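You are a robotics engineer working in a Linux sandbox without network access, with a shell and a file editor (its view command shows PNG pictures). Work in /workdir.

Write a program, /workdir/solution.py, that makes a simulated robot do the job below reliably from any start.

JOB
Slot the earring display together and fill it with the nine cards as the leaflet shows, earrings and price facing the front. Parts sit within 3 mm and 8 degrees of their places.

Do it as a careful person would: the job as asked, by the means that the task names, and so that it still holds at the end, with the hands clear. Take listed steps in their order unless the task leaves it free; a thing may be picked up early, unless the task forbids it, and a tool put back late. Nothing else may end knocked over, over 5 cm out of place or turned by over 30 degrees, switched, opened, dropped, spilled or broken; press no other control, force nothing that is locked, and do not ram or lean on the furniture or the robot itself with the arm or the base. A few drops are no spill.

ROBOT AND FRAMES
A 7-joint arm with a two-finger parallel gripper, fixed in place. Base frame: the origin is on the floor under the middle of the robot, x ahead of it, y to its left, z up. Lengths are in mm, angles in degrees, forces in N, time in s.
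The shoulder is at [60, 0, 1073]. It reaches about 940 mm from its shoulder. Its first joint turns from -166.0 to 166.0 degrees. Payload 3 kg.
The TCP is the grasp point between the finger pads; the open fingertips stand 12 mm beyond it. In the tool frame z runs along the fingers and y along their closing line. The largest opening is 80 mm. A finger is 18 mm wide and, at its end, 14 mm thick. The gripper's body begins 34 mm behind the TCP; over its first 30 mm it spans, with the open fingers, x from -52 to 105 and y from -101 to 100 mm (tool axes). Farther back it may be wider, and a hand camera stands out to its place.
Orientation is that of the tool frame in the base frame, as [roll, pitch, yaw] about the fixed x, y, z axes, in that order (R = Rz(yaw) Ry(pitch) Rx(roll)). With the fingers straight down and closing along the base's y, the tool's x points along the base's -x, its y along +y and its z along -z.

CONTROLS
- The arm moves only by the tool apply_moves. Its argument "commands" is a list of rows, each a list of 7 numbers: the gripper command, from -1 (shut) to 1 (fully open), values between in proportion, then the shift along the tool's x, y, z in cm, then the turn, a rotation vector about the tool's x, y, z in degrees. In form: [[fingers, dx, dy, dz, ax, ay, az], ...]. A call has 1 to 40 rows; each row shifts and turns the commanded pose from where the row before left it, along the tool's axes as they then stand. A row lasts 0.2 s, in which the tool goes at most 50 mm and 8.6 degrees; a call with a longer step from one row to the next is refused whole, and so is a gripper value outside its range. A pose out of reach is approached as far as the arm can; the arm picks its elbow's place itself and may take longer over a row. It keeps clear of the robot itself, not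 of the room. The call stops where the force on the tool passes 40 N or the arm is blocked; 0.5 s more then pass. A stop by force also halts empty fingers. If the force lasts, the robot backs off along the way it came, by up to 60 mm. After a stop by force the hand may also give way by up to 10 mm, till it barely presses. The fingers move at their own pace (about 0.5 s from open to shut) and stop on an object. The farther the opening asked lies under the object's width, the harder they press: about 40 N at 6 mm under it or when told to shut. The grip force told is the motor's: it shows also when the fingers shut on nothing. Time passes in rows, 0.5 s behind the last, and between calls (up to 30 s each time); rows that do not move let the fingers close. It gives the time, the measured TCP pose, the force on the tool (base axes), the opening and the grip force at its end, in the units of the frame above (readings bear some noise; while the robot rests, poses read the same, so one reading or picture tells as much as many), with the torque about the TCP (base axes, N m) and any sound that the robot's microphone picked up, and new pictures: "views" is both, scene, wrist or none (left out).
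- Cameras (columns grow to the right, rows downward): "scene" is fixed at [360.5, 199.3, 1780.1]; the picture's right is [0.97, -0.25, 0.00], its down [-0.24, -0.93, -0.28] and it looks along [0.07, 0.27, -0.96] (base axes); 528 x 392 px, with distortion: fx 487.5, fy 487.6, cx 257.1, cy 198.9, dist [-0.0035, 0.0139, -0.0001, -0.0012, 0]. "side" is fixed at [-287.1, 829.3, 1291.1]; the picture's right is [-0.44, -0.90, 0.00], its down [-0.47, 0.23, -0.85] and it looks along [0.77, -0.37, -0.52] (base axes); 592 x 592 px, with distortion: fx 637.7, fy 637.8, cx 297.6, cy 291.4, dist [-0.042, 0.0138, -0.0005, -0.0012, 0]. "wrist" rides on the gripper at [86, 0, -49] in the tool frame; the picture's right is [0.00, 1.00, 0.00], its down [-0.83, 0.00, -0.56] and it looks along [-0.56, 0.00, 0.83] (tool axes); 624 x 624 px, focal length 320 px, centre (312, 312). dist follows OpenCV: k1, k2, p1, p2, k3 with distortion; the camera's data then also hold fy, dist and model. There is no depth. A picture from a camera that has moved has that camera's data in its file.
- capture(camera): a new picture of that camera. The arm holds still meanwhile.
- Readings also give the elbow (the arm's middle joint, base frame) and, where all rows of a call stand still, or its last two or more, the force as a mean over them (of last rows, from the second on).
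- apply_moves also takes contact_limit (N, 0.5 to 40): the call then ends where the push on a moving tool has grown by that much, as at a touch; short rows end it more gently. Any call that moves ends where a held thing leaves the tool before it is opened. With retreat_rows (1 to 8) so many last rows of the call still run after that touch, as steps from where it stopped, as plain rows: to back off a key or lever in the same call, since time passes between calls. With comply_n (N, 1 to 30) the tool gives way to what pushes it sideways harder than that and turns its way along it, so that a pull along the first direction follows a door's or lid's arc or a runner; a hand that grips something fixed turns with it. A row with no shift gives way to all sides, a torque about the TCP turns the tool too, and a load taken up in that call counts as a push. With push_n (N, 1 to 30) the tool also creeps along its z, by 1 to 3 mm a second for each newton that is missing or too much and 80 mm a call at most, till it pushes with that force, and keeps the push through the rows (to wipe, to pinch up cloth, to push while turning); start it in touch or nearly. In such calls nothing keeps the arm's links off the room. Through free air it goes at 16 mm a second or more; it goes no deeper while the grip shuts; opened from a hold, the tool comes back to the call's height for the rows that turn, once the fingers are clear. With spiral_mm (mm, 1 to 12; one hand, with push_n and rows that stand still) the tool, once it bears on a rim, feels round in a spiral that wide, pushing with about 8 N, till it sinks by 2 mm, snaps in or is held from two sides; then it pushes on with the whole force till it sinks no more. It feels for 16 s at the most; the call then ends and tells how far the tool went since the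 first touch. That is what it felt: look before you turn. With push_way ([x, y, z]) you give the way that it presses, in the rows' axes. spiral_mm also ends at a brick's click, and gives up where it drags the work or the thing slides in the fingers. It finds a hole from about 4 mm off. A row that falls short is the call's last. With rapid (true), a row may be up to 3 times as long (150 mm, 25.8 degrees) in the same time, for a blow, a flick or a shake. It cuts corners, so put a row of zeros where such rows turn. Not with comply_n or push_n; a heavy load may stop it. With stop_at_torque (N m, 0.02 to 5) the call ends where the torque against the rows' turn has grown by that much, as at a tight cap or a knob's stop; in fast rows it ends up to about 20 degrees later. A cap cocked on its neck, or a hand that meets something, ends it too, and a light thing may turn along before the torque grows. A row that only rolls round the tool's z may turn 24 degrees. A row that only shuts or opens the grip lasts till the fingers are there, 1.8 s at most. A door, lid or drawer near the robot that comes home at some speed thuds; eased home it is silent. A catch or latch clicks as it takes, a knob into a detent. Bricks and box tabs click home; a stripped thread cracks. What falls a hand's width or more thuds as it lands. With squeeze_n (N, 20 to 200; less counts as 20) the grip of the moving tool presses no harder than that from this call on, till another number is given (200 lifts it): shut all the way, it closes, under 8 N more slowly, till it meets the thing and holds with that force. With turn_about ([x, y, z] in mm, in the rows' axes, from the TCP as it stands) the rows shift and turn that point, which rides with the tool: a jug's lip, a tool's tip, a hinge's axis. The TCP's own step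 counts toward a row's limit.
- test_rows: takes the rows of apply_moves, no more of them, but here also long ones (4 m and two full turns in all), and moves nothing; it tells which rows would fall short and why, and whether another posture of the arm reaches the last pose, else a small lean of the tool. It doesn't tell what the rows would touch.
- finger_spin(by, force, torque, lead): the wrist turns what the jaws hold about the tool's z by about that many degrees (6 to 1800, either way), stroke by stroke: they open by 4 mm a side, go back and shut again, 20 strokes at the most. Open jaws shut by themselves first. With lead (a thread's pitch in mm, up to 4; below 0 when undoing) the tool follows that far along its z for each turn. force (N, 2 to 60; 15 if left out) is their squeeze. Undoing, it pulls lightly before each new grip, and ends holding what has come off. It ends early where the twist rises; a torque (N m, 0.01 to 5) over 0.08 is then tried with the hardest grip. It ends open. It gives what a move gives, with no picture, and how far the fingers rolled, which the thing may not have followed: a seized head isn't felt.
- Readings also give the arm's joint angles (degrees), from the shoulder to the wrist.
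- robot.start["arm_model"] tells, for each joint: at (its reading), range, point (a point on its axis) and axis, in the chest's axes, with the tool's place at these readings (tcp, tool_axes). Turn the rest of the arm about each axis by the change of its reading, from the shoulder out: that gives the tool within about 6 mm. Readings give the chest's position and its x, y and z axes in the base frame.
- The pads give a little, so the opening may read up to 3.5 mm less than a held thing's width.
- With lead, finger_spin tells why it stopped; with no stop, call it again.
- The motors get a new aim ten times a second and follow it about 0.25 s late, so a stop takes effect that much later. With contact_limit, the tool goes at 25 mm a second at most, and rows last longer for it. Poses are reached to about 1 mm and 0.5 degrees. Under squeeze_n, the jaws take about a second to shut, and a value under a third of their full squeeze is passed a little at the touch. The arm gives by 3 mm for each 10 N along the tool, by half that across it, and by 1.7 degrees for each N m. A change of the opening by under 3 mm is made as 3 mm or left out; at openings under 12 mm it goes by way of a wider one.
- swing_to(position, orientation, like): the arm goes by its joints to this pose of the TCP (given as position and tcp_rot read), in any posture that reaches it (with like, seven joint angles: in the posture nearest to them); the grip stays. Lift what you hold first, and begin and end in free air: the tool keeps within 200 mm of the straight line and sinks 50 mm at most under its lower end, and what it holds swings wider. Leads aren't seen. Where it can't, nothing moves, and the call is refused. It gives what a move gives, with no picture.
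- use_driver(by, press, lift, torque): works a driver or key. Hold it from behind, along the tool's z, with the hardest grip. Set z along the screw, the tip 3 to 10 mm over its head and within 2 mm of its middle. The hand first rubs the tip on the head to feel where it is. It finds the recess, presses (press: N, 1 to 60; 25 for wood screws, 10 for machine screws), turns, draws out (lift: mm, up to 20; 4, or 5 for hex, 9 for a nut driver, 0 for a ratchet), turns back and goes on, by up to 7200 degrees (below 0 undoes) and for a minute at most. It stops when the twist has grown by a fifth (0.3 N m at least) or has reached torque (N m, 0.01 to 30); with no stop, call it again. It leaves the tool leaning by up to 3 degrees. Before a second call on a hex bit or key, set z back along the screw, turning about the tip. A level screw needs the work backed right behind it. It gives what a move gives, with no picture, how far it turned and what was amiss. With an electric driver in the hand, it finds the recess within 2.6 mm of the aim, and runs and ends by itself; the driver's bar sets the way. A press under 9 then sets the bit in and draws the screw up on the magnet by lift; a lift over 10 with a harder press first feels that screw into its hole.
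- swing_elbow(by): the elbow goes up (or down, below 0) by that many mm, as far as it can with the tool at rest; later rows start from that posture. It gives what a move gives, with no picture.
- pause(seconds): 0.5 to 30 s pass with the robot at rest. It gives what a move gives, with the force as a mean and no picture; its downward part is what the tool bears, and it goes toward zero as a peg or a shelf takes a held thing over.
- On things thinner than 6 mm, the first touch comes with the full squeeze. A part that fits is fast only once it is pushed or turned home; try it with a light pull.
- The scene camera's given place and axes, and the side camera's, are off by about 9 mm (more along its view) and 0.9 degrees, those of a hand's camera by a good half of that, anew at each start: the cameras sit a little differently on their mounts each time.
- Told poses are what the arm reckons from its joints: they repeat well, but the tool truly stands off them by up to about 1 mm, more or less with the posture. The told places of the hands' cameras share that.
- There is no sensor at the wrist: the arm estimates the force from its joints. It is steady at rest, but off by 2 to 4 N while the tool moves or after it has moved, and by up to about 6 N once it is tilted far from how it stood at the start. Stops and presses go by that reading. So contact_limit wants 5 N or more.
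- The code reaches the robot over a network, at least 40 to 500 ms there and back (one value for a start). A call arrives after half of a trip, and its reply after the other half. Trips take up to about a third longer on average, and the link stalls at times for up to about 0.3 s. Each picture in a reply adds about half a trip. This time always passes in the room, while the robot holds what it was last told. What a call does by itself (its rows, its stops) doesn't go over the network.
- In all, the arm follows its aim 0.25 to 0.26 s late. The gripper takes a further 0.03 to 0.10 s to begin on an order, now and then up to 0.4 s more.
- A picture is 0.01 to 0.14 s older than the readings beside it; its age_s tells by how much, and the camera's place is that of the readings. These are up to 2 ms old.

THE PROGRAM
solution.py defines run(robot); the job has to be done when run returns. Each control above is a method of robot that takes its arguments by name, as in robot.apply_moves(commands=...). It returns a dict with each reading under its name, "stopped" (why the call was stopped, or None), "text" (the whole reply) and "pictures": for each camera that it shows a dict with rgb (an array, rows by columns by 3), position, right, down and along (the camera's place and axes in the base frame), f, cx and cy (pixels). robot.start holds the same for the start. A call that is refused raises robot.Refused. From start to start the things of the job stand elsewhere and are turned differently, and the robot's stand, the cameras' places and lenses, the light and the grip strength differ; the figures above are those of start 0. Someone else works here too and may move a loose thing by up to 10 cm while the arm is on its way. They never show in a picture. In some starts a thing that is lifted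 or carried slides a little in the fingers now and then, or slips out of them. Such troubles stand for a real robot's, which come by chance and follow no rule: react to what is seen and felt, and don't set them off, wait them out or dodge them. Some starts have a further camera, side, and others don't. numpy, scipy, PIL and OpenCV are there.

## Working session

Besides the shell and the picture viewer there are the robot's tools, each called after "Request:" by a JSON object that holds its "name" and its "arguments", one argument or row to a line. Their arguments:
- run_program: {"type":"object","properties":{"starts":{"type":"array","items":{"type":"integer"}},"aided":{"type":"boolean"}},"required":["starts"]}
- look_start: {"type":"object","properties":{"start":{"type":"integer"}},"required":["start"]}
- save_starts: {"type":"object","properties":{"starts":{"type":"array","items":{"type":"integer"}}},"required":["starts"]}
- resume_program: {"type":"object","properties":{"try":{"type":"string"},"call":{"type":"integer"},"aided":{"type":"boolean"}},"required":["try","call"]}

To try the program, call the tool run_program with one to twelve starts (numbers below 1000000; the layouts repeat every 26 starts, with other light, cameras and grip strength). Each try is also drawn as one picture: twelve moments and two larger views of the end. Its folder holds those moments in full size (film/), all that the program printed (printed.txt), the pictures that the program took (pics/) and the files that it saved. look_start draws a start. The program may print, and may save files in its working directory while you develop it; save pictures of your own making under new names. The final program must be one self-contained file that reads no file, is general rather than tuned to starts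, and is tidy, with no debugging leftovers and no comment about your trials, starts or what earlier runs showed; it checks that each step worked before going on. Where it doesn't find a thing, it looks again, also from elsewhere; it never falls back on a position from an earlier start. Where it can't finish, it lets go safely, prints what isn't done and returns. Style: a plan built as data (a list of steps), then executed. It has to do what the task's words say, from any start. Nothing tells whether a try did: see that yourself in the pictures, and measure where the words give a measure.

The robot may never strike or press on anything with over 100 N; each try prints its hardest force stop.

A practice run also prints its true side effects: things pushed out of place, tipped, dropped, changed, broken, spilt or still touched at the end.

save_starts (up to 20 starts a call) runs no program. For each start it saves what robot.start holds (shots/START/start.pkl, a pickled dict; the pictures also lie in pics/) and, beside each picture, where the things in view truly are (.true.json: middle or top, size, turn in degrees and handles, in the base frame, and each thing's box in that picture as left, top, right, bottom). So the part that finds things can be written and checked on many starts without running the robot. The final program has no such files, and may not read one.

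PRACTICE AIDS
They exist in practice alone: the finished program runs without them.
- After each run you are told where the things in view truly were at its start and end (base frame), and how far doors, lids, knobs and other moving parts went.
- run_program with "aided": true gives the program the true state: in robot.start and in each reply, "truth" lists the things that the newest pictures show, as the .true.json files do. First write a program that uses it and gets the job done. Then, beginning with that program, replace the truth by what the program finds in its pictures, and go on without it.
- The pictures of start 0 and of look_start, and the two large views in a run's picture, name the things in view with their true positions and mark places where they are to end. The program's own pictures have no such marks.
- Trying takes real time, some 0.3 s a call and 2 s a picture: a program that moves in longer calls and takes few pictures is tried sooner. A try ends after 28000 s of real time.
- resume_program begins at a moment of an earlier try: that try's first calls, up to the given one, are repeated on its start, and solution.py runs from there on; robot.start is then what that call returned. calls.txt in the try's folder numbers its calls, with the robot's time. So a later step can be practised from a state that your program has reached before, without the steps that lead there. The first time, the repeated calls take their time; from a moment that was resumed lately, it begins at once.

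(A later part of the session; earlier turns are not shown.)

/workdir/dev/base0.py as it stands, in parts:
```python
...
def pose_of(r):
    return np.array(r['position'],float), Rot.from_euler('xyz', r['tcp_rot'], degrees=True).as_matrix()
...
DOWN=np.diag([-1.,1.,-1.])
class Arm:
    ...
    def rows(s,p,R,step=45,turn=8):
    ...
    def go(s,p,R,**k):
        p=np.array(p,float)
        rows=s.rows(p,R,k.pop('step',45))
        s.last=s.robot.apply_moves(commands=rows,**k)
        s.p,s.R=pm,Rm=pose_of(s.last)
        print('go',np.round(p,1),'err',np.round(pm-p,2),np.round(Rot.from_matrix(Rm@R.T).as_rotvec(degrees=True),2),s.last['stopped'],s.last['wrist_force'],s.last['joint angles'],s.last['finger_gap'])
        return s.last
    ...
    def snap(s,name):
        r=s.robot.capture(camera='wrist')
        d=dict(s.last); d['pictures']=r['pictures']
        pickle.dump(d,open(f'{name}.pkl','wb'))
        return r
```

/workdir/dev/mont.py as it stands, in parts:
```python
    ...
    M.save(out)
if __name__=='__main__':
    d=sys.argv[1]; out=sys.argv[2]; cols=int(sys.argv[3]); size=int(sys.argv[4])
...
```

```bash
cd /workdir; cut -c1-200 runs/004_start0/printed.txt | head -36; python3 - <<'E'
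import pickle, numpy as np
from PIL import Image
M=Image.new('RGB',(1872,1200))
for i,n in enumerate(['c8','g60','g40','g20','g10','g0']):
    d=pickle.load(open(f'runs/004_start0/{n}.pkl','rb'))
    im=Image.fromarray(d['pictures']['wrist']['rgb']).rotate(180).crop((0,0,624,266)).resize((936,400),Image.LANCZOS)
    M.paste(im,((i%2)*936,(i//2)*400))
M.save('v1.png')
E
```

```text
go [ 423.4  473.4 1010. ] err [-0.39  1.13 -0.6 ] [-0.07  0.21  0.1 ] None [0.3, -0.4, 0.1] [45.0, 12.1, 7.9, 112.3, -1.9, 55.9, 8.8] 80.0
go [ 423.4  473.4 1010. ] err [ 0.41 -0.57  0.5 ] [ 0.   -0.28 -0.  ] None [-0.6, -0.1, -0.1] [45.0, 11.7, 7.9, 112.7, -2.2, 55.5, 8.9] 80.0
go [437.5 487.5 900. ] err [-0.64  0.18 -0.1 ] [0.07 0.21 0.1 ] None [-0.7, 0.9, 0.2] [45.0, 24.2, 7.6, 112.3, -4.3, 43.8, 10.0] 80.0
go [437.5 487.5 900. ] err [ 0.46 -0.12 -0.1 ] [-0.07 -0.21  0.1 ] None [-0.3, 0.5, -0.4] [45.2, 24.2, 7.4, 112.4, -4.7, 43.6, 10.3] 80.0
go [464.4 514.4 883.5] err [-0.35 -0.53  0.06] [-0.07  0.07 -0.4 ] None [0.4, -0.2, -0.9] [45.5, 43.0, 7.6, 80.5, -2.8, 76.8, 8.5] 80.0
go [464.4 514.4 883.5] err [ 0.75  0.07 -0.24] [-0.07 -0.07  0.13] None [0.5, -0.1, -0.8] [45.5, 43.2, 7.6, 80.1, -3.0, 76.9, 8.1] 80.0
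go [457.3 473.4 930. ] err [-0.04 -0.27  0.4 ] [0.14 0.   0.3 ] None [0.7, -0.7, 1.1] [29.4, 22.8, 21.9, 111.3, -11.1, 47.8, -78.0] 80.0
go [457.3 473.4 930. ] err [-0.14 -0.17  0.1 ] [0.07 0.07 0.  ] None [0.6, -1.0, 1.3] [29.5, 22.9, 21.9, 111.3, -11.1, 47.9, -77.8] 80.0
go [430.4 500.3 873.5] err [0.27 0.82 0.46] [ 0.27 -0.13 -0.2 ] None [0.0, -0.1, -0.3] [45.4, 30.8, 13.5, 106.0, -33.5, 53.3, -54.8] 80.0
go [430.4 500.3 873.5] err [ 0.27 -0.48 -0.94] [-0.2   0.06 -0.27] None [0.4, 0.1, -0.4] [45.5, 31.0, 13.5, 105.9, -33.5, 53.8, -54.9] 80.0
go [440.4 463.2 930. ] err [ 0.23 -0.11  0.  ] [ 0.   0.2 -0.1] None [-0.3, 0.2, -0.1] [35.6, 19.3, 15.6, 115.6, -6.8, 46.1, -34.8] 80.0
go [440.4 463.2 930. ] err [ 0.03  0.09 -0.2 ] [-0.1  0.2  0.1] None [-0.6, 0.4, 0.1] [35.7, 19.4, 15.6, 115.5, -6.9, 46.2, -34.8] 80.0
go [413.2 490.3 930. ] err [-0.93  0.15 -0.3 ] [-0.1 -0.3 -0.2] None [-0.1, 0.7, -0.4] [49.9, 19.3, 4.6, 114.8, -2.6, 45.9, 56.3] 80.0
go [413.2 490.3 930. ] err [-0.03  0.05  0.4 ] [0.  0.  0.5] None [-0.5, 0.3, -0.4] [49.6, 19.4, 4.9, 114.5, -2.2, 46.2, 55.2] 80.0
go [423.4 507.3 930. ] err [ 0.71  0.58 -0.7 ] [ 0.14 -0.   -0.2 ] None [0.0, 0.6, -0.1] [55.6, 22.4, -1.3, 109.9, 0.9, 47.6, 98.9] 80.0
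go [423.4 507.3 930. ] err [-0.59 -0.12  0.3 ] [ 0.14 -0.   -0.2 ] None [0.2, 0.1, -0.4] [55.6, 22.1, -1.3, 110.2, 0.8, 47.6, 99.0] 80.0
go [450.3 480.4 873.5] err [ 0.7  -0.21 -0.64] [-0.14 -0.28  0.27] None [-0.7, 0.7, 0.8] [42.1, 27.8, 5.4, 111.7, 25.7, 42.9, 72.4] 80.0
go [450.3 480.4 873.5] err [-0.3  -0.11  0.76] [-0.06  0.2   0.27] None [-0.2, 0.8, 0.8] [41.9, 27.7, 5.6, 111.6, 26.0, 43.4, 72.2] 80.0
grip 60 60.0 0.0 [-0.4, 0.9, 0.7]
grip 40 40.0 0.0 [-0.4, 0.9, 0.6]
grip 20 20.0 0.0 [-0.4, 0.9, 0.7]
grip 10 10.0 0.0 [-0.4, 0.9, 0.6]
grip 0 0.0 31.3 [-0.5, 1.0, 0.6]
grip 80 80.0 0.0 [-0.4, 1.0, 0.6]
go [232.5 664.3 930. ] err [ 0.22 -0.19  0.9 ] [ 0.   -0.42  0.4 ] None [0.0, 0.0, -1.3] [62.3, 33.3, 15.8, 93.5, -11.0, 54.7, 36.6] 80.0
go [232.5 664.3 930. ] err [-1.18  0.31 -0.1 ] [ 0.21  0.21 -0.2 ] None [-0.1, 0.3, -0.6] [62.1, 33.4, 15.9, 93.6, -10.4, 54.4, 36.8] 80.0
go [232.3 664.1 893.9] err [ 0.2  -0.52 -0.73] [-0.35  0.07  0.15] None [0.0, 1.2, -0.3] [67.6, 31.5, 9.2, 105.4, -23.0, 32.7, 48.0] 80.0
go [232.3 664.1 893.9] err [-0.2  -0.52  0.57] [ 0.21 -0.07 -0.37] None [-0.1, 0.8, -0.6] [67.8, 31.2, 8.9, 105.7, -23.2, 32.1, 48.8] 80.0
go [289.  720.9 900. ] err [-0.54  0.84 -1.  ] [-0.14  0.14  0.3 ] None [-0.6, -0.6, -0.5] [63.0, 50.1, 14.2, 69.2, -12.2, 62.3, 32.8] 80.0
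go [289.  720.9 900. ] err [ 1.16 -0.16  0.8 ] [-0.07  0.21 -0.3 ] None [-0.9, 0.1, -1.0] [62.8, 49.8, 14.2, 69.5, -12.0, 62.3, 33.1] 80.0
go [305.3 703.2 910. ] err [-0.51 -0.38  0.2 ] [ 0.28 -0.14  0.5 ] None [-1.2, 1.6, -0.5] [50.7, 49.0, 29.2, 74.4, -24.6, 62.4, -52.9] 80.0
go [305.3 703.2 910. ] err [-0.21  0.62 -0.1 ] [-0.21 -0.07 -0.2 ] None [-1.2, 1.4, -0.2] [51.0, 49.5, 29.0, 73.3, -24.4, 63.4, -52.4] 80.0
go [238.1 636.  870. ] err [ 0.57 -0.81 -0.3 ] [ 0.14  0.14 -0.2 ] None [1.0, 0.2, -0.4] [46.9, 38.0, 30.8, 101.0, -24.9, 47.8, -45.4] 80.0
go [238.1 636.  870. ] err [-0.53  1.09 -0.2 ] [ 0.   -0.14  0.2 ] None [1.3, -0.2, -0.4] [47.3, 38.3, 30.7, 100.5, -25.3, 48.2, -45.4] 80.0
go [271.4 737.1 910. ] err [-1.97 -4.53 -1.3 ] [-0.01 -0.14 -7.3 ] None [0.7, -0.6, -1.0] [36.6, 82.5, 85.4, 62.8, -81.3, 89.3, -208.6] 80.0
go [271.4 737.1 910. ] err [-1.67 -4.63 -1.6 ] [-0.01 -0.14 -6.9 ] None [0.4, -0.4, -1.1] [36.6, 88.7, 94.4, 62.7, -90.9, 94.5, -208.8] 80.0
```

View /workdir/v1.png

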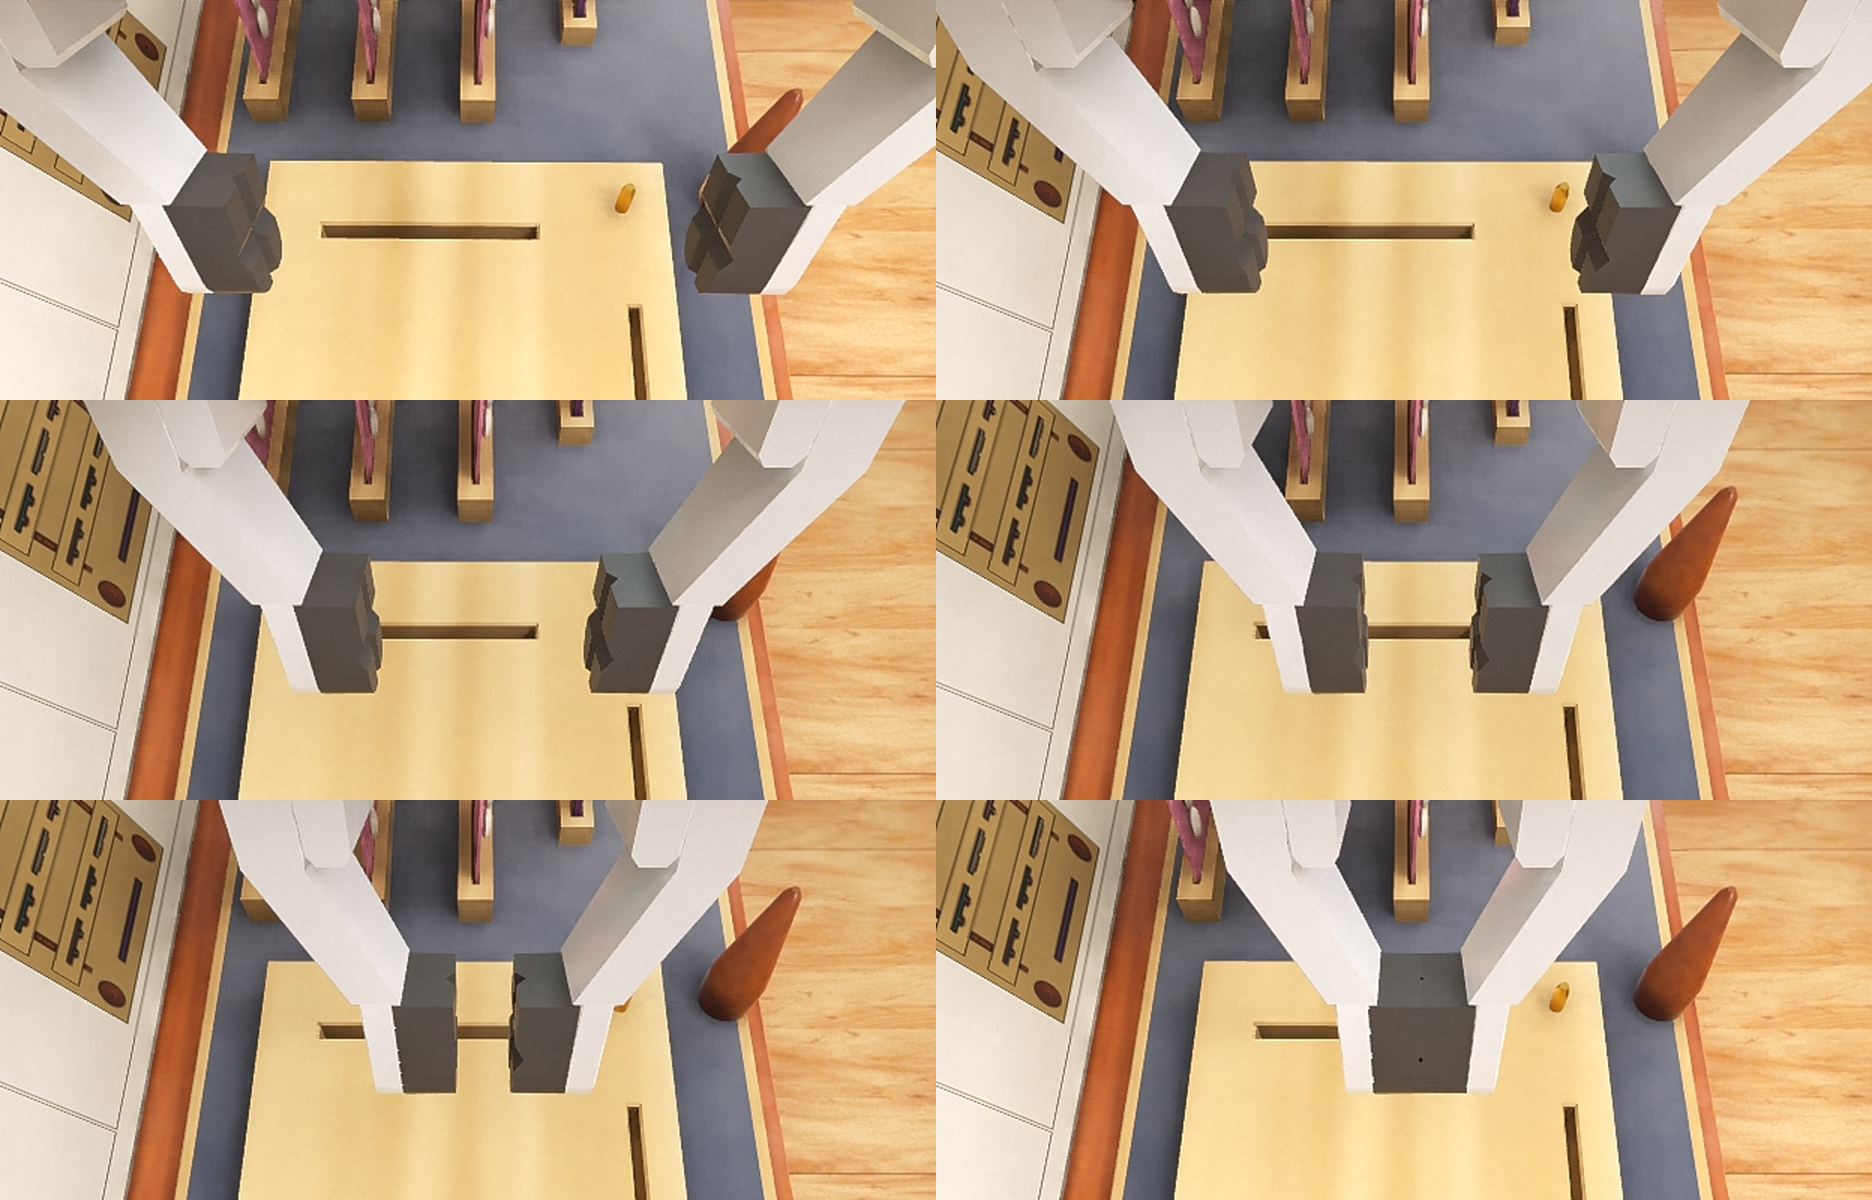

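```bash
cd /workdir; cat > dev/ef.py <<'E'
import numpy as np, cv2, pickle
from scipy.spatial.transform import Rotation as Rot
from scipy.optimize import least_squares
from scipy.ndimage import map_coordinates
from PIL import Image
def rz(a): return Rot.from_euler('z',a,degrees=True).as_matrix()
def ry(a): return Rot.from_euler('y',a,degrees=True).as_matrix()
def rx(a): return Rot.from_euler('x',a,degrees=True).as_matrix()
def rv(v): return Rot.from_rotvec(np.radians(v)).as_matrix()
class V:
    def __init__(s,f):
        d=pickle.load(open(f,'rb')) if isinstance(f,str) else f
        s.d=d; w=d['pictures']['wrist']; s.rgb=w['rgb']; s.f=w['f']; s.c=np.array([w['cx'],w['cy']],float)
        s.p=np.array(w['position'],float); R=np.array([w['right'],w['down'],w['along']],float).T
        u,_,vt=np.linalg.svd(R); s.R=u@vt
        s.img=cv2.GaussianBlur(s.rgb.astype(np.float32),(0,0),0.6)
        if 'position' in d:
            s.tp=np.array(d['position']); s.tR=Rot.from_euler('xyz',d['tcp_rot'],degrees=True).as_matrix(); s.gap=d['finger_gap']
    def cam(s,h):
        return s.p+s.R@h[:3], s.R@rv(h[3:6])
    def proj(s,P,h):
        p,R=s.cam(h); q=(P-p)@R
        f=s.f*(1+(h[6] if len(h)>6 else 0)/100)
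        return q[...,:2]/q[...,2:]*f+s.c-0.5
    def ray(s,px,h):
        p,R=s.cam(h); f=s.f*(1+(h[6] if len(h)>6 else 0)/100)
        px=np.asarray(px,float); d=np.concatenate([(px-s.c+0.5)/f,np.ones(px.shape[:-1]+(1,))],-1)
        return p,d@R.T
    def onplane(s,px,h,n,c):
        p,d=s.ray(px,h); n=np.array(n,float); t=(c-p@n)/(d@n); return p+d*t[...,None]
    def rect(s,h,o,a,b,ra,rb,res=0.25):
        A=np.arange(ra[0],ra[1],res);B=np.arange(rb[1],rb[0],-res)
        P=np.array(o)+A[None,:,None]*np.array(a)+B[:,None,None]*np.array(b)
        q=s.proj(P,h).astype(np.float32)
        return cv2.remap(s.rgb,q[...,0],q[...,1],cv2.INTER_CUBIC)
def find(v,q,n,rng,pol=None):
    t=np.arange(-rng-1,rng+1.01,0.5)
    pts=q[:,None,:]+t[None,:,None]*n[:,None,:]
    prof=cv2.remap(v.img,pts[...,0].astype(np.float32),pts[...,1].astype(np.float32),cv2.INTER_LINEAR,borderMode=cv2.BORDER_REPLICATE)
    g=prof[:,2:]-prof[:,:-2]; t=t[1:-1]
    m=np.linalg.norm(g,axis=2)
    if pol is not None:
        m=np.where(np.abs(pol).sum(1)[:,None]>0,np.einsum('ijk,ik->ij',g,pol),m)
    k=np.argmax(m[:,1:-1]*np.exp(-0.5*(t[1:-1]/rng/1.2)**2),1)+1; i=np.arange(len(q))
    a,b,c=m[i,k-1],m[i,k],m[i,k+1]
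    ok=(b>=a)&(b>=c)&(b>10)
    off=t[k]+0.25*(a-c)/np.minimum(a-2*b+c,-1e-6)
    return off,ok,b
def fit(views,model,x0,free,rngs=(8,4,2,2),step=3.0,prior=None,verbose=True):
    """model(x,view)->(segments Nx2x3, polarity Nx3 or None); x is a dict; x['h*'] hand-eye"""
    x=dict(x0)
    def H(x): return np.array([x.get(f'h{i}',0.) for i in range(7)])
    for rng in rngs:
        obs=[]
        for v in views:
            S,pol=model(x,v); h=H(x)
            L=np.linalg.norm(S[:,1]-S[:,0],axis=1); idx=[];tt=[]
            for j,l in enumerate(L):
                n=max(2,int(l/step)); m=min(0.3,1.0/l); idx+= [j]*n; tt+=list(np.linspace(m,1-m,n))
            idx=np.array(idx);tt=np.array(tt)
            P=S[idx,0]+tt[:,None]*(S[idx,1]-S[idx,0]); D=(S[idx,1]-S[idx,0])/L[idx,None]
            q=v.proj(P,h); d=v.proj(P+0.1*D,h)-q; d/=np.linalg.norm(d,axis=1)[:,None]+1e-9; n=np.c_[-d[:,1],d[:,0]]
            ins=(q>4).all(1)&(q<619).all(1)
            if not getattr(model,'fingers',False):
                ins&=~fingermask(v)[np.clip(q[:,1],0,623).astype(int),np.clip(q[:,0],0,623).astype(int)]
            off,ok,b=find(v,q,n,rng,None if pol is None else pol[idx]); ok&=ins
            obs.append((idx[ok],tt[ok],(q+off[:,None]*n)[ok],n[ok]))
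        def res(z):
            y=dict(x); y.update(zip(free,z)); out=[]
            for v,(idx,tt,m,n) in zip(views,obs):
                S,_=model(y,v); P=S[idx,0]+tt[:,None]*(S[idx,1]-S[idx,0])
                out.append(((v.proj(P,H(y))-m)*n).sum(1))
            if prior: out.append(np.array([(y[k]-m)/sd for k,(m,sd) in prior.items()]))
            return np.concatenate(out)
        r=least_squares(res,[x[k] for k in free],loss='cauchy',f_scale=max(0.4,rng/5),max_nfev=15)
        x.update(zip(free,map(float,r.x)))
    if verbose: print('n',len(r.fun),'med',np.median(np.abs(r.fun)).round(3),{k:round(x[k],2) for k in free})
    return x,obs
def fingermask(v):
    m=np.zeros((624,624),np.uint8); g=getattr(v,'gap',80)
    for sg in(1,-1):
        a=(g/80)
        pts=np.array([(-6+136*a,420),(35+165*a,420),(60+180*a,490),(125+230*a,590),(125+230*a,624),(60+160*a,624),(25+150*a,535),(-6+136*a,530)],float)
        pts[:,0]=312+sg*pts[:,0]
        cv2.fillPoly(m,[pts.astype(np.int32)],1)
    return cv2.dilate(m,np.ones((13,13),np.uint8))>0
def draw(v,S,h,k=3,obs=None):
    im=cv2.resize(v.rgb,None,fx=k,fy=k,interpolation=cv2.INTER_CUBIC)
    for a,b in v.proj(S,h):
        cv2.line(im,tuple(((a+.5)*k*8-4).astype(int)),tuple(((b+.5)*k*8-4).astype(int)),(0,255,0),1,cv2.LINE_AA,3)
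    return im
def loop(pts):
    pts=np.array(pts,float); return np.stack([pts,np.roll(pts,-1,0)],1)
def rect(cx,cy,w,d,z): return loop([(cx-w/2,cy-d/2,z),(cx+w/2,cy-d/2,z),(cx+w/2,cy+d/2,z),(cx-w/2,cy+d/2,z)])
E
python3 - <<'E'
import sys; sys.path.insert(0,'dev')
from ef import *
vs=[V(f'runs/004_start0/c{i}.pkl') for i in range(9)]
print(np.mean([v.tR.T@(v.p-v.tp) for v in vs],0)); print(np.mean([v.tR.T@v.R for v in vs],0).round(4))
M=rz(-45); o=np.array([603,257,759.]); h=np.zeros(6)
ims=[vs[i].rect(h,o+[0,0,16],M[:,0],M[:,1],(-420,-140),(-50,180),0.4) for i in (1,2,3,8)]
Image.fromarray(np.vstack([np.hstack(ims[:2]),np.hstack(ims[2:])])).save('v1.png')
E
```

```text
[ 86.06299392   0.33462907 -48.76056246]
[[-4.000e-04 -8.267e-01 -5.627e-01]
 [ 1.000e+00  0.000e+00 -7.000e-04]
 [ 6.000e-04 -5.627e-01  8.267e-01]]
```

View /workdir/v1.png

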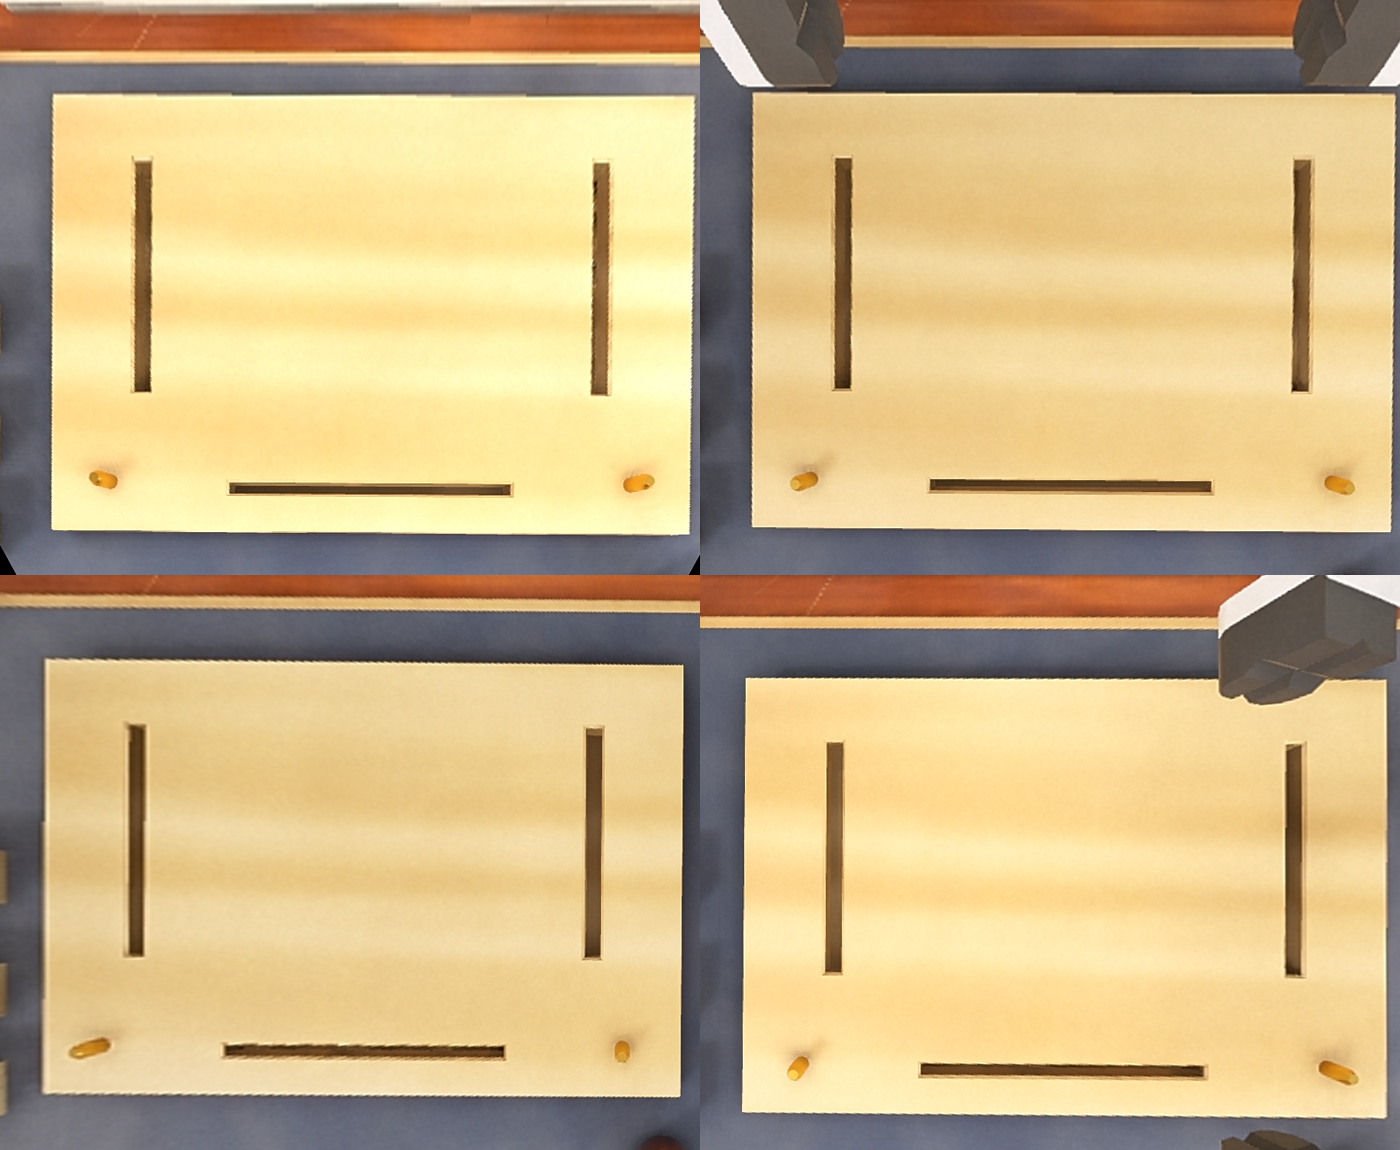

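```bash
cd /workdir; cat > dev/m1.py <<'E'
import sys; sys.path.insert(0,'dev')
from ef import *
vs=[V(f'runs/004_start0/c{i}.pkl') for i in range(9)]
M=rz(-45); o=np.array([603,257,759.])
def base(x,v):
    S=[rect(0,0,x['W'],x['D'],0),rect(-x['su'],x['sv'],x['sw'],x['sl'],-x['ch']),rect(x['su'],x['sv'],x['sw'],x['sl'],-x['ch']),rect(0,x['pv'],x['pl'],x['pw'],-x['ch'])]
    S=np.concatenate(S)[:x.get('n',99)]
    return S@(rz(-45+x['yaw'])@rx(x['rx'])@ry(x['ry'])).T+o+M@np.array([x['u'],x['v'],x['z']]),None
x=dict(W=256,D=174,su=92,sv=14,sw=7,sl=92,ch=1,pv=-69,pl=112,pw=5,yaw=0,u=-272,v=54,z=16,rx=0,ry=0,n=4,**{f'h{i}':0. for i in range(7)})
hs=[f'h{i}' for i in range(6)]
x,_=fit(vs,base,x,['u','v','z','yaw','W','D']+hs,rngs=(10,6,3,2))
x['n']=99
x,_=fit(vs,base,x,['u','v','z','yaw','W','D','su','sv','sw','sl','pv','pl','pw','ch','rx','ry']+hs,rngs=(4,3,2))
x,_=fit(vs,base,x,['u','v','z','yaw','W','D','su','sv','sw','sl','pv','pl','pw','ch','rx','ry','h6']+hs,rngs=(2,2))
for v in vs: fit([v],base,x,['u','v','z','yaw'],rngs=(2,2))
pickle.dump(x,open('dev/x0.pkl','wb'))
E
python3 dev/m1.py
```

```text
n 2236 med 0.193 {'u': -275.21, 'v': 54.95, 'z': 14.32, 'yaw': -0.1, 'W': 250.89, 'D': 170.74, 'h0': 1.98, 'h1': 0.19, 'h2': 5.46, 'h3': 0.31, 'h4': 0.41, 'h5': -0.15}
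n 3983 med 0.177 {'u': -275.25, 'v': 54.87, 'z': 14.39, 'yaw': -0.13, 'W': 250.89, 'D': 170.69, 'su': 90.25, 'sv': 14.99, 'sw': 6.43, 'sl': 90.86, 'pv': -68.18, 'pl': 111.1, 'pw': 4.44, 'ch': 1.1, 'rx': 0.09, 'ry': -0.07, 'h0': 2.16, 'h1': 0.02, 'h2': 5.39, 'h3': 0.27, 'h4': 0.37, 'h5': -0.15}
n 3979 med 0.177 {'u': -275.25, 'v': 54.87, 'z': 14.38, 'yaw': -0.13, 'W': 250.97, 'D': 170.73, 'su': 90.28, 'sv': 14.99, 'sw': 6.44, 'sl': 90.9, 'pv': -68.21, 'pl': 111.11, 'pw': 4.44, 'ch': 1.12, 'rx': 0.09, 'ry': -0.07, 'h6': -0.06, 'h0': 2.15, 'h1': 0.01, 'h2': 5.46, 'h3': 0.27, 'h4': 0.37, 'h5': -0.14}
n 450 med 0.18 {'u': -275.03, 'v': 54.65, 'z': 14.38, 'yaw': -0.11}
n 469 med 0.146 {'u': -275.32, 'v': 54.78, 'z': 14.48, 'yaw': -0.14}
n 421 med 0.132 {'u': -275.13, 'v': 55.05, 'z': 14.42, 'yaw': -0.13}
n 455 med 0.121 {'u': -275.29, 'v': 54.84, 'z': 14.01, 'yaw': -0.11}
n 424 med 0.109 {'u': -275.23, 'v': 54.68, 'z': 14.36, 'yaw': -0.12}
n 459 med 0.091 {'u': -275.31, 'v': 54.99, 'z': 14.32, 'yaw': -0.11}
n 461 med 0.112 {'u': -275.17, 'v': 54.74, 'z': 14.46, 'yaw': -0.15}
n 460 med 0.114 {'u': -275.28, 'v': 55.1, 'z': 14.63, 'yaw': -0.12}
n 394 med 0.132 {'u': -275.38, 'v': 54.83, 'z': 14.41, 'yaw': -0.13}
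```

```bash
cd /workdir; cat dev/base0.py > solution.py; cat >> solution.py <<'E'
def run(robot):
    a=Arm(robot)
    M=rz(-45); o=np.array([603,257,759.])
    def W(u,v,z): return o+M@np.array([u,v,z],float)
    def ori(yaw=0,pitch=0): return rz(45+yaw)@DOWN@ry(pitch)
    def look(name,cam,yaw=0,pitch=0):
        R=ori(yaw,pitch); p=W(*cam)-R@np.array([86,0,-49.])
        a.go(p,R); r=a.snap(name); return r
    look('k0',(0,-60,260),0,0)
    look('k1',(0,-50,180),0,0)
    look('k5',(0,-120,130),0,-20)
    look('k6',(-156,-150,130),0,-10)
    look('k7',(-160,-110,130),0,0)
    a.go(W(0,-100,250),ori())
    look('k2',(110,50,190),90,0)
    look('k3',(90,100,190),90,0)
    look('k4',(100,0,150),90,0)
    look('k8',(100,50,300),90,-20)
    look('k9',(100,150,250),90,-20)
    a.go(W(-270,-100,250),ori())
    look('s6',(-550,-140,120),0,-25)
    a.go(W(-550,-50,200),ori())
    look('s7',(-550,-30,160),0,-20)
    a.go(W(-550,0,200),ori())
    p=W(-275,0,120); R=ori(90)
    a.go(p,R)
    print('small moves')
    def rel(rows,**k):
        r=robot.apply_moves(commands=rows,**k); pm,Rm=pose_of(r)
        print(rows[0][1:],len(rows),np.round(R.T@(pm-p),2),np.round(Rot.from_matrix(R.T@Rm).as_rotvec(degrees=True),2),r['wrist_force'],r['t'])
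    for i in range(3): rel([[1,0,0,0,0,0,0]])
    for i in range(8): rel([[1,0.02,0,0,0,0,0]])
    for i in range(8): rel([[1,0,0.02,0,0,0,0]])
    for i in range(8): rel([[1,0,0,0,0.1,0,0]])
    for i in range(8): rel([[1,0,0,0.2,0,0,0]])
    for i in range(4): rel([[1,0,0,0.2,0,0,0]]*3,contact_limit=6)
    for i in range(4): rel([[1,0,0,-0.2,0,0,0]]*3+[[1,0,0,0,0,0,0]]*3)
E
```

```text
(no output)
```

Request:
{"name": "run_program", "arguments": {
  "starts": [0]
}}

```text
start 0: the program ran to its end; ended at 69 s after 72 calls; force stops 0; side effects: none; picture: runs/005_start0/film.png
truly, at the start (base frame, mm): stepped side middle [289.0, 720.0, 805.0], turned -135.0 degrees; stepped side middle [320.0, 752.0, 805.0], turned -135.0 degrees; slotted rail middle [192.0, 619.0, 769.0], turned -44.0 degrees; pink display card middle [582.0, 343.0, 795.0], turned -45.0 degrees; teal display card middle [636.0, 289.0, 795.0], turned -45.0 degrees; black display card middle [689.0, 236.0, 795.0], turned -45.0 degrees; slotted rail middle [223.0, 651.0, 769.0], turned -46.0 degrees; teal display card middle [671.0, 325.0, 795.0], turned -45.0 degrees; black display card middle [725.0, 271.0, 795.0], turned -45.0 degrees; pink display card middle [618.0, 378.0, 795.0], turned -45.0 degrees; slotted rail middle [255.0, 682.0, 769.0], turned -45.0 degrees; black display card middle [760.0, 307.0, 795.0], turned -45.0 degrees; pink display card middle [653.0, 414.0, 795.0], turned -45.0 degrees; teal display card middle [707.0, 360.0, 795.0], turned -45.0 degrees; price plaque middle [603.0, 257.0, 776.0], turned -45.0 degrees; ring cone middle [448.0, 322.0, 784.0], turned 126.0 degrees
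truly, at the end (base frame, mm): stepped side middle [289.0, 720.0, 805.0], turned -135.0 degrees; stepped side middle [320.0, 752.0, 805.0], turned -135.0 degrees; slotted rail middle [192.0, 619.0, 769.0], turned -44.0 degrees; pink display card middle [582.0, 343.0, 795.0], turned -45.0 degrees; teal display card middle [636.0, 289.0, 795.0], turned -45.0 degrees; black display card middle [689.0, 236.0, 795.0], turned -45.0 degrees; slotted rail middle [223.0, 651.0, 769.0], turned -46.0 degrees; teal display card middle [671.0, 325.0, 795.0], turned -45.0 degrees; black display card middle [725.0, 271.0, 795.0], turned -45.0 degrees; pink display card middle [618.0, 378.0, 795.0], turned -45.0 degrees; slotted rail middle [255.0, 682.0, 769.0], turned -45.0 degrees; black display card middle [760.0, 307.0, 795.0], turned -45.0 degrees; pink display card middle [653.0, 414.0, 795.0], turned -45.0 degrees; teal display card middle [707.0, 360.0, 795.0], turned -45.0 degrees; price plaque middle [603.0, 257.0, 776.0], turned -45.0 degrees; ring cone middle [448.0, 322.0, 784.0], turned 126.0 degrees
 -0.1  0.4] [-0.1, -0.4, -0.5] 39.1
[0, 0.02, 0, 0, 0, 0] 1 [1.35 1.27 0.4 ] [ 0.1 -0.1  0.4] [-0.2, -0.4, -0.6] 39.9
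[0, 0.02, 0, 0, 0, 0] 1 [1.35 1.27 0.4 ] [ 0.1 -0.1  0.4] [-0.2, -0.3, -0.6] 40.6
[0, 0.02, 0, 0, 0, 0] 1 [1.35 1.27 0.4 ] [ 0.1 -0.1  0.4] [-0.2, -0.3, -0.6] 41.4
[0, 0.02, 0, 0, 0, 0] 1 [1.35 1.27 0.4 ] [ 0.1 -0.1  0.4] [-0.2, -0.5, -0.6] 42.2
[0, 0.02, 0, 0, 0, 0] 1 [1.77 2.12 0.3 ] [ 0.1 -0.1  0.4] [0.0, 0.1, -0.8] 43.0
[0, 0.02, 0, 0, 0, 0] 1 [1.77 2.12 0.4 ] [ 0.1 -0.1  0.4] [0.0, 0.2, -0.7] 43.7
[0, 0.02, 0, 0, 0, 0] 1 [1.77 2.12 0.4 ] [ 0.1 -0.1  0.4] [0.0, 0.3, -0.8] 44.5
[0, 0, 0, 0.1, 0, 0] 1 [1.77 2.12 0.3 ] [ 0.1 -0.1  0.4] [-0.1, 0.2, -0.7] 45.3
[0, 0, 0, 0.1, 0, 0] 1 [1.77 2.12 0.3 ] [ 0.1 -0.1  0.4] [-0.1, 0.2, -0.8] 46.0
[0, 0, 0, 0.1, 0, 0] 1 [1.77 2.12 0.3 ] [ 0.1 -0.1  0.4] [0.0, 0.2, -0.7] 46.8
[0, 0, 0, 0.1, 0, 0] 1 [1.77 2.12 0.3 ] [ 0.1 -0.1  0.4] [0.0, 0.2, -0.8] 47.6
[0, 0, 0, 0.1, 0, 0] 1 [1.77 2.12 0.3 ] [ 0.1 -0.1  0.4] [0.0, 0.3, -0.8] 48.4
[0, 0, 0, 0.1, 0, 0] 1 [1.49 2.26 0.2 ] [0.8 0.1 0.3] [-0.5, 0.3, -0.7] 49.1
[0, 0, 0, 0.1, 0, 0] 1 [1.42 2.33 0.1 ] [0.8 0.1 0.4] [-0.5, 0.2, -0.7] 49.9
[0, 0, 0, 0.1, 0, 0] 1 [1.42 2.33 0.2 ] [0.8 0.1 0.4] [-0.5, 0.2, -0.7] 50.7
[0, 0, 0.2, 0, 0, 0] 1 [1.42 2.47 2.9 ] [0.7 0.1 0.3] [-0.1, -0.1, -0.2] 51.4
[0, 0, 0.2, 0, 0, 0] 1 [1.28 2.62 5.  ] [0.7 0.1 0.3] [-0.8, 0.3, -0.1] 52.2
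[0, 0, 0.2, 0, 0, 0] 1 [1.21 2.4  6.3 ] [0.7 0.1 0.3] [-0.8, 1.1, -0.1] 53.0
[0, 0, 0.2, 0, 0, 0] 1 [1.28 2.47 8.9 ] [0.7 0.1 0.4] [-0.5, 1.0, 0.0] 53.7
[0, 0, 0.2, 0, 0, 0] 1 [ 1.49  2.4  10.2 ] [0.8 0.1 0.4] [-0.3, 0.9, -0.1] 54.5
[0, 0, 0.2, 0, 0, 0] 1 [ 1.35  2.4  12.2 ] [0.8 0.1 0.4] [-0.2, 0.9, 0.2] 55.2
[0, 0, 0.2, 0, 0, 0] 1 [ 1.28  2.33 14.7 ] [0.8 0.1 0.4] [-0.1, 0.9, 0.5] 56.0
[0, 0, 0.2, 0, 0, 0] 1 [ 1.49  2.26 16.6 ] [0.7 0.1 0.4] [-0.5, 0.6, 0.3] 56.8
[0, 0, 0.2, 0, 0, 0] 3 [ 1.42  2.47 22.1 ] [0.7 0.1 0.3] [-0.9, -0.3, 0.2] 58.0
[0, 0, 0.2, 0, 0, 0] 3 [ 1.42  2.33 28.2 ] [0.8 0.1 0.3] [-0.5, 0.7, 0.9] 59.1
[0, 0, 0.2, 0, 0, 0] 3 [ 1.35  2.26 34.4 ] [0.8 0.1 0.3] [-0.1, 0.9, 0.3] 60.3
[0, 0, 0.2, 0, 0, 0] 3 [ 1.35  2.26 40.2 ] [0.8 0.1 0.3] [-0.6, 0.6, -0.3] 61.5
[0, 0, -0.2, 0, 0, 0] 6 [ 1.14  2.33 34.5 ] [0.7 0.1 0.4] [-0.4, -0.1, -0.8] 63.2
[0, 0, -0.2, 0, 0, 0] 6 [ 1.49  2.26 28.4 ] [0.8 0.1 0.4] [0.6, -0.5, -2.0] 65.0
[0, 0, -0.2, 0, 0, 0] 6 [ 1.49  2.4  22.7 ] [0.7 0.1 0.4] [0.2, -0.1, -1.0] 66.8
[0, 0, -0.2, 0, 0, 0] 6 [ 1.07  2.26 16.4 ] [0.8 0.1 0.4] [0.2, -0.7, -1.9] 68.5
```

```bash
cd /workdir; sed -n 17,32p runs/005_start0/printed.txt | cut -c1-120; cat > dev/m2.py <<'E'
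import sys; sys.path.insert(0,'dev')
from ef import *
x=pickle.load(open('dev/x0.pkl','rb')); h=np.array([x[f'h{i}'] for i in range(7)])
M=rz(-45); o=np.array([603,257,759.]); U,Vv,Z=M.T
def grid(im,ra,rb,res,st=10):
    im=im.copy()
    for a in np.arange(np.ceil(ra[0]/st)*st,ra[1],st):
        X=int(round((a-ra[0])/res)); im[::4,X]=(0,255,255); cv2.putText(im,str(int(a)),(X+2,12),0,0.4,(255,255,0),1)
    for b in np.arange(np.ceil(rb[0]/st)*st,rb[1],st):
        Y=int(round((rb[1]-b)/res)); 
        if Y<im.shape[0]: im[Y,::4]=(0,255,255); cv2.putText(im,str(int(b)),(2,Y-2),0,0.4,(255,255,0),1)
    return im
def R(v,o_,a,b,ra,rb,res=0.15): return grid(v.rect(h,o_,a,b,ra,rb,res),ra,rb,res)
if __name__=='__main__':
    ims=[R(V(f),o+102*Vv-550*U,U,Z,(-70,70),(-10,100)) for f in ('runs/005_start0/s6.pkl','runs/005_start0/s7.pkl')]
    Image.fromarray(np.hstack(ims)).save('v1.png')
E
python3 dev/m2.py
```

```text
go [408.5 451.5 879. ] err [-0.95 -0.55 -0.3 ] [ 0.21  0.07 -0.1 ] None [-0.3, 0.4, 0.0] [21.2, 23.1, 31.2, 122.7, -18.7
small moves
[0, 0, 0, 0, 0, 0] 1 [-0.21  1.13  0.3 ] [ 0.1 -0.1  0.3] [-0.1, 0.3, -0.2] 30.7
[0, 0, 0, 0, 0, 0] 1 [-0.21  0.99  0.3 ] [ 0.1 -0.1  0.4] [0.0, 0.3, -0.2] 31.5
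[0, 0, 0, 0, 0, 0] 1 [-0.28  1.06  0.3 ] [ 0.1 -0.1  0.4] [0.0, 0.2, -0.2] 32.2
[0.02, 0, 0, 0, 0, 0] 1 [-0.21  1.13  0.3 ] [ 0.1 -0.1  0.4] [-0.1, 0.2, -0.2] 33.0
[0.02, 0, 0, 0, 0, 0] 1 [-0.21  1.13  0.3 ] [ 0.1 -0.1  0.4] [0.0, 0.2, -0.2] 33.8
[0.02, 0, 0, 0, 0, 0] 1 [-0.21  1.13  0.3 ] [ 0.1 -0.1  0.4] [0.0, 0.3, -0.3] 34.5
[0.02, 0, 0, 0, 0, 0] 1 [0.85 0.49 0.5 ] [ 0.1 -0.1  0.4] [-0.4, -0.1, 0.0] 35.3
[0.02, 0, 0, 0, 0, 0] 1 [0.71 0.49 0.5 ] [ 0.1 -0.1  0.3] [-0.3, -0.1, 0.0] 36.1
[0.02, 0, 0, 0, 0, 0] 1 [0.71 0.49 0.4 ] [ 0.1 -0.1  0.4] [-0.5, -0.1, -0.1] 36.8
[0.02, 0, 0, 0, 0, 0] 1 [1.42 1.48 0.4 ] [ 0.1 -0.1  0.4] [-0.2, -0.6, -0.5] 37.6
[0.02, 0, 0, 0, 0, 0] 1 [1.35 1.27 0.4 ] [ 0.1 -0.1  0.4] [-0.1, -0.4, -0.6] 38.4
[0, 0.02, 0, 0, 0, 0] 1 [1.35 1.27 0.5 ] [ 0.1 -0.1  0.4] [-0.1, -0.4, -0.5] 39.1
[0, 0.02, 0, 0, 0, 0] 1 [1.35 1.27 0.4 ] [ 0.1 -0.1  0.4] [-0.2, -0.4, -0.6] 39.9
[0, 0.02, 0, 0, 0, 0] 1 [1.35 1.27 0.4 ] [ 0.1 -0.1  0.4] [-0.2, -0.3, -0.6] 40.6
```

View /workdir/v1.png

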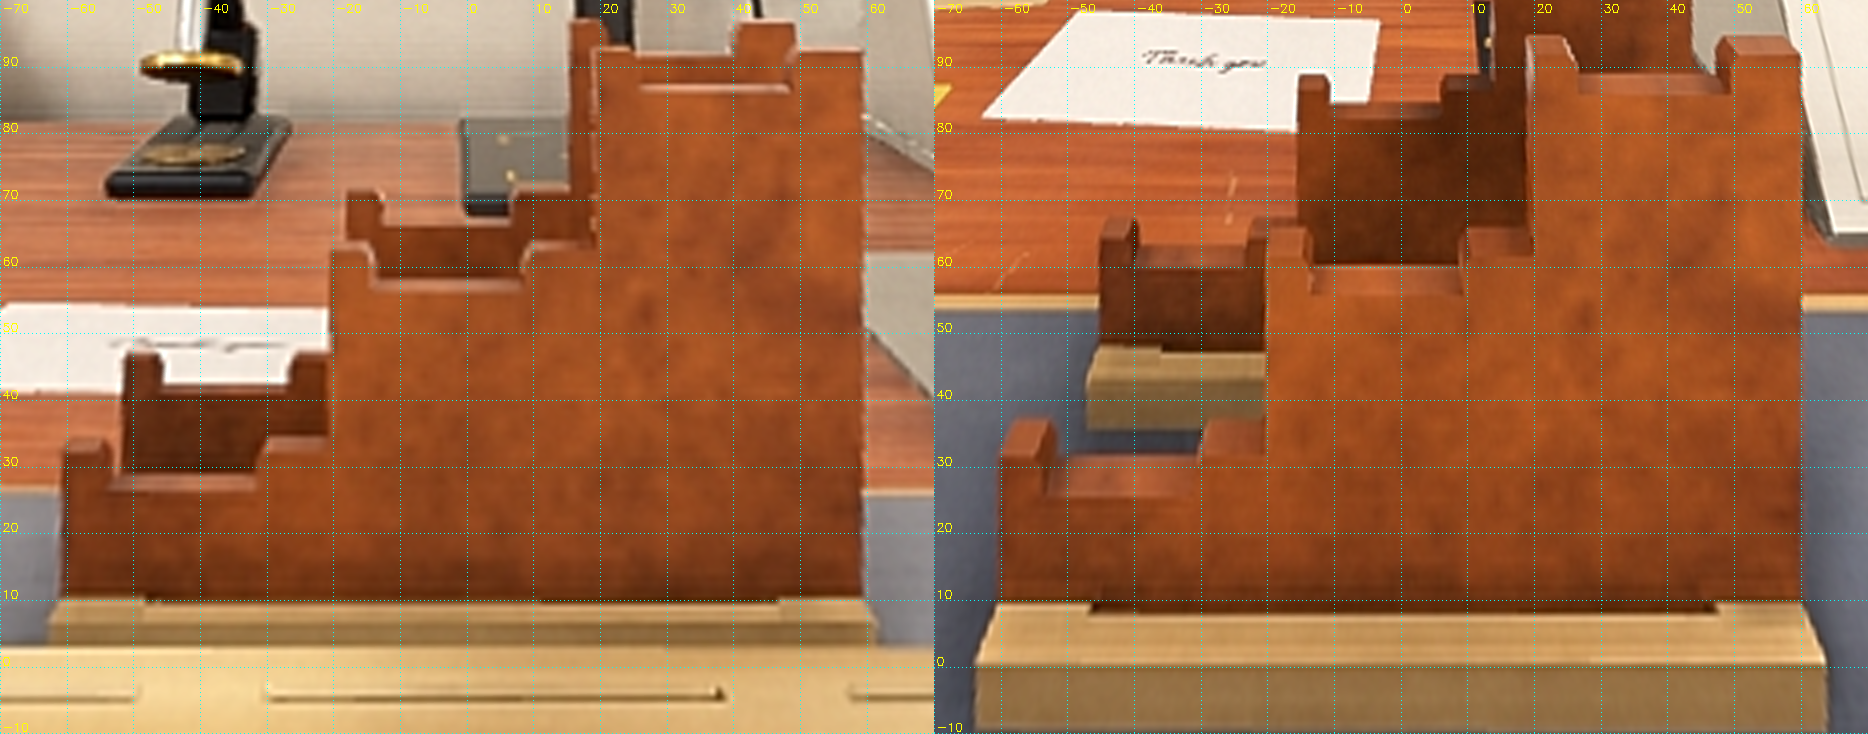

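```bash
cd /workdir; cat > dev/m3.py <<'E'
import sys; sys.path.insert(0,'dev')
from m2 import *
a=R(V('runs/004_start0/s0.pkl'),o+44*Vv-547*U,U,Z,(-125,125),(-5,35),0.14)
b=R(V('runs/004_start0/s1.pkl'),o+44*Vv-547*U,U,Z,(-125,125),(-5,35),0.14)
c=R(V('runs/004_start0/s2.pkl'),o+10*Vv-547*U+20*Z,U,Vv,(-125,125),(-20,20),0.14)
d=R(V('runs/005_start0/k5.pkl'),o+48*Vv,U,Z,(-125,125),(-5,80),0.14)
Image.fromarray(np.vstack([a,b,c,d])).save('v1.png')
ims=[]
for n in ['k6','k7','k2','k4','k8','k9']:
    ims.append(cv2.resize(np.rot90(V(f'runs/005_start0/{n}.pkl').rgb,2),(624,624)))
Image.fromarray(np.vstack([np.hstack(ims[:3]),np.hstack(ims[3:])])).save('v2.png')
E
python3 dev/m3.py
```

```text
(no output)
```

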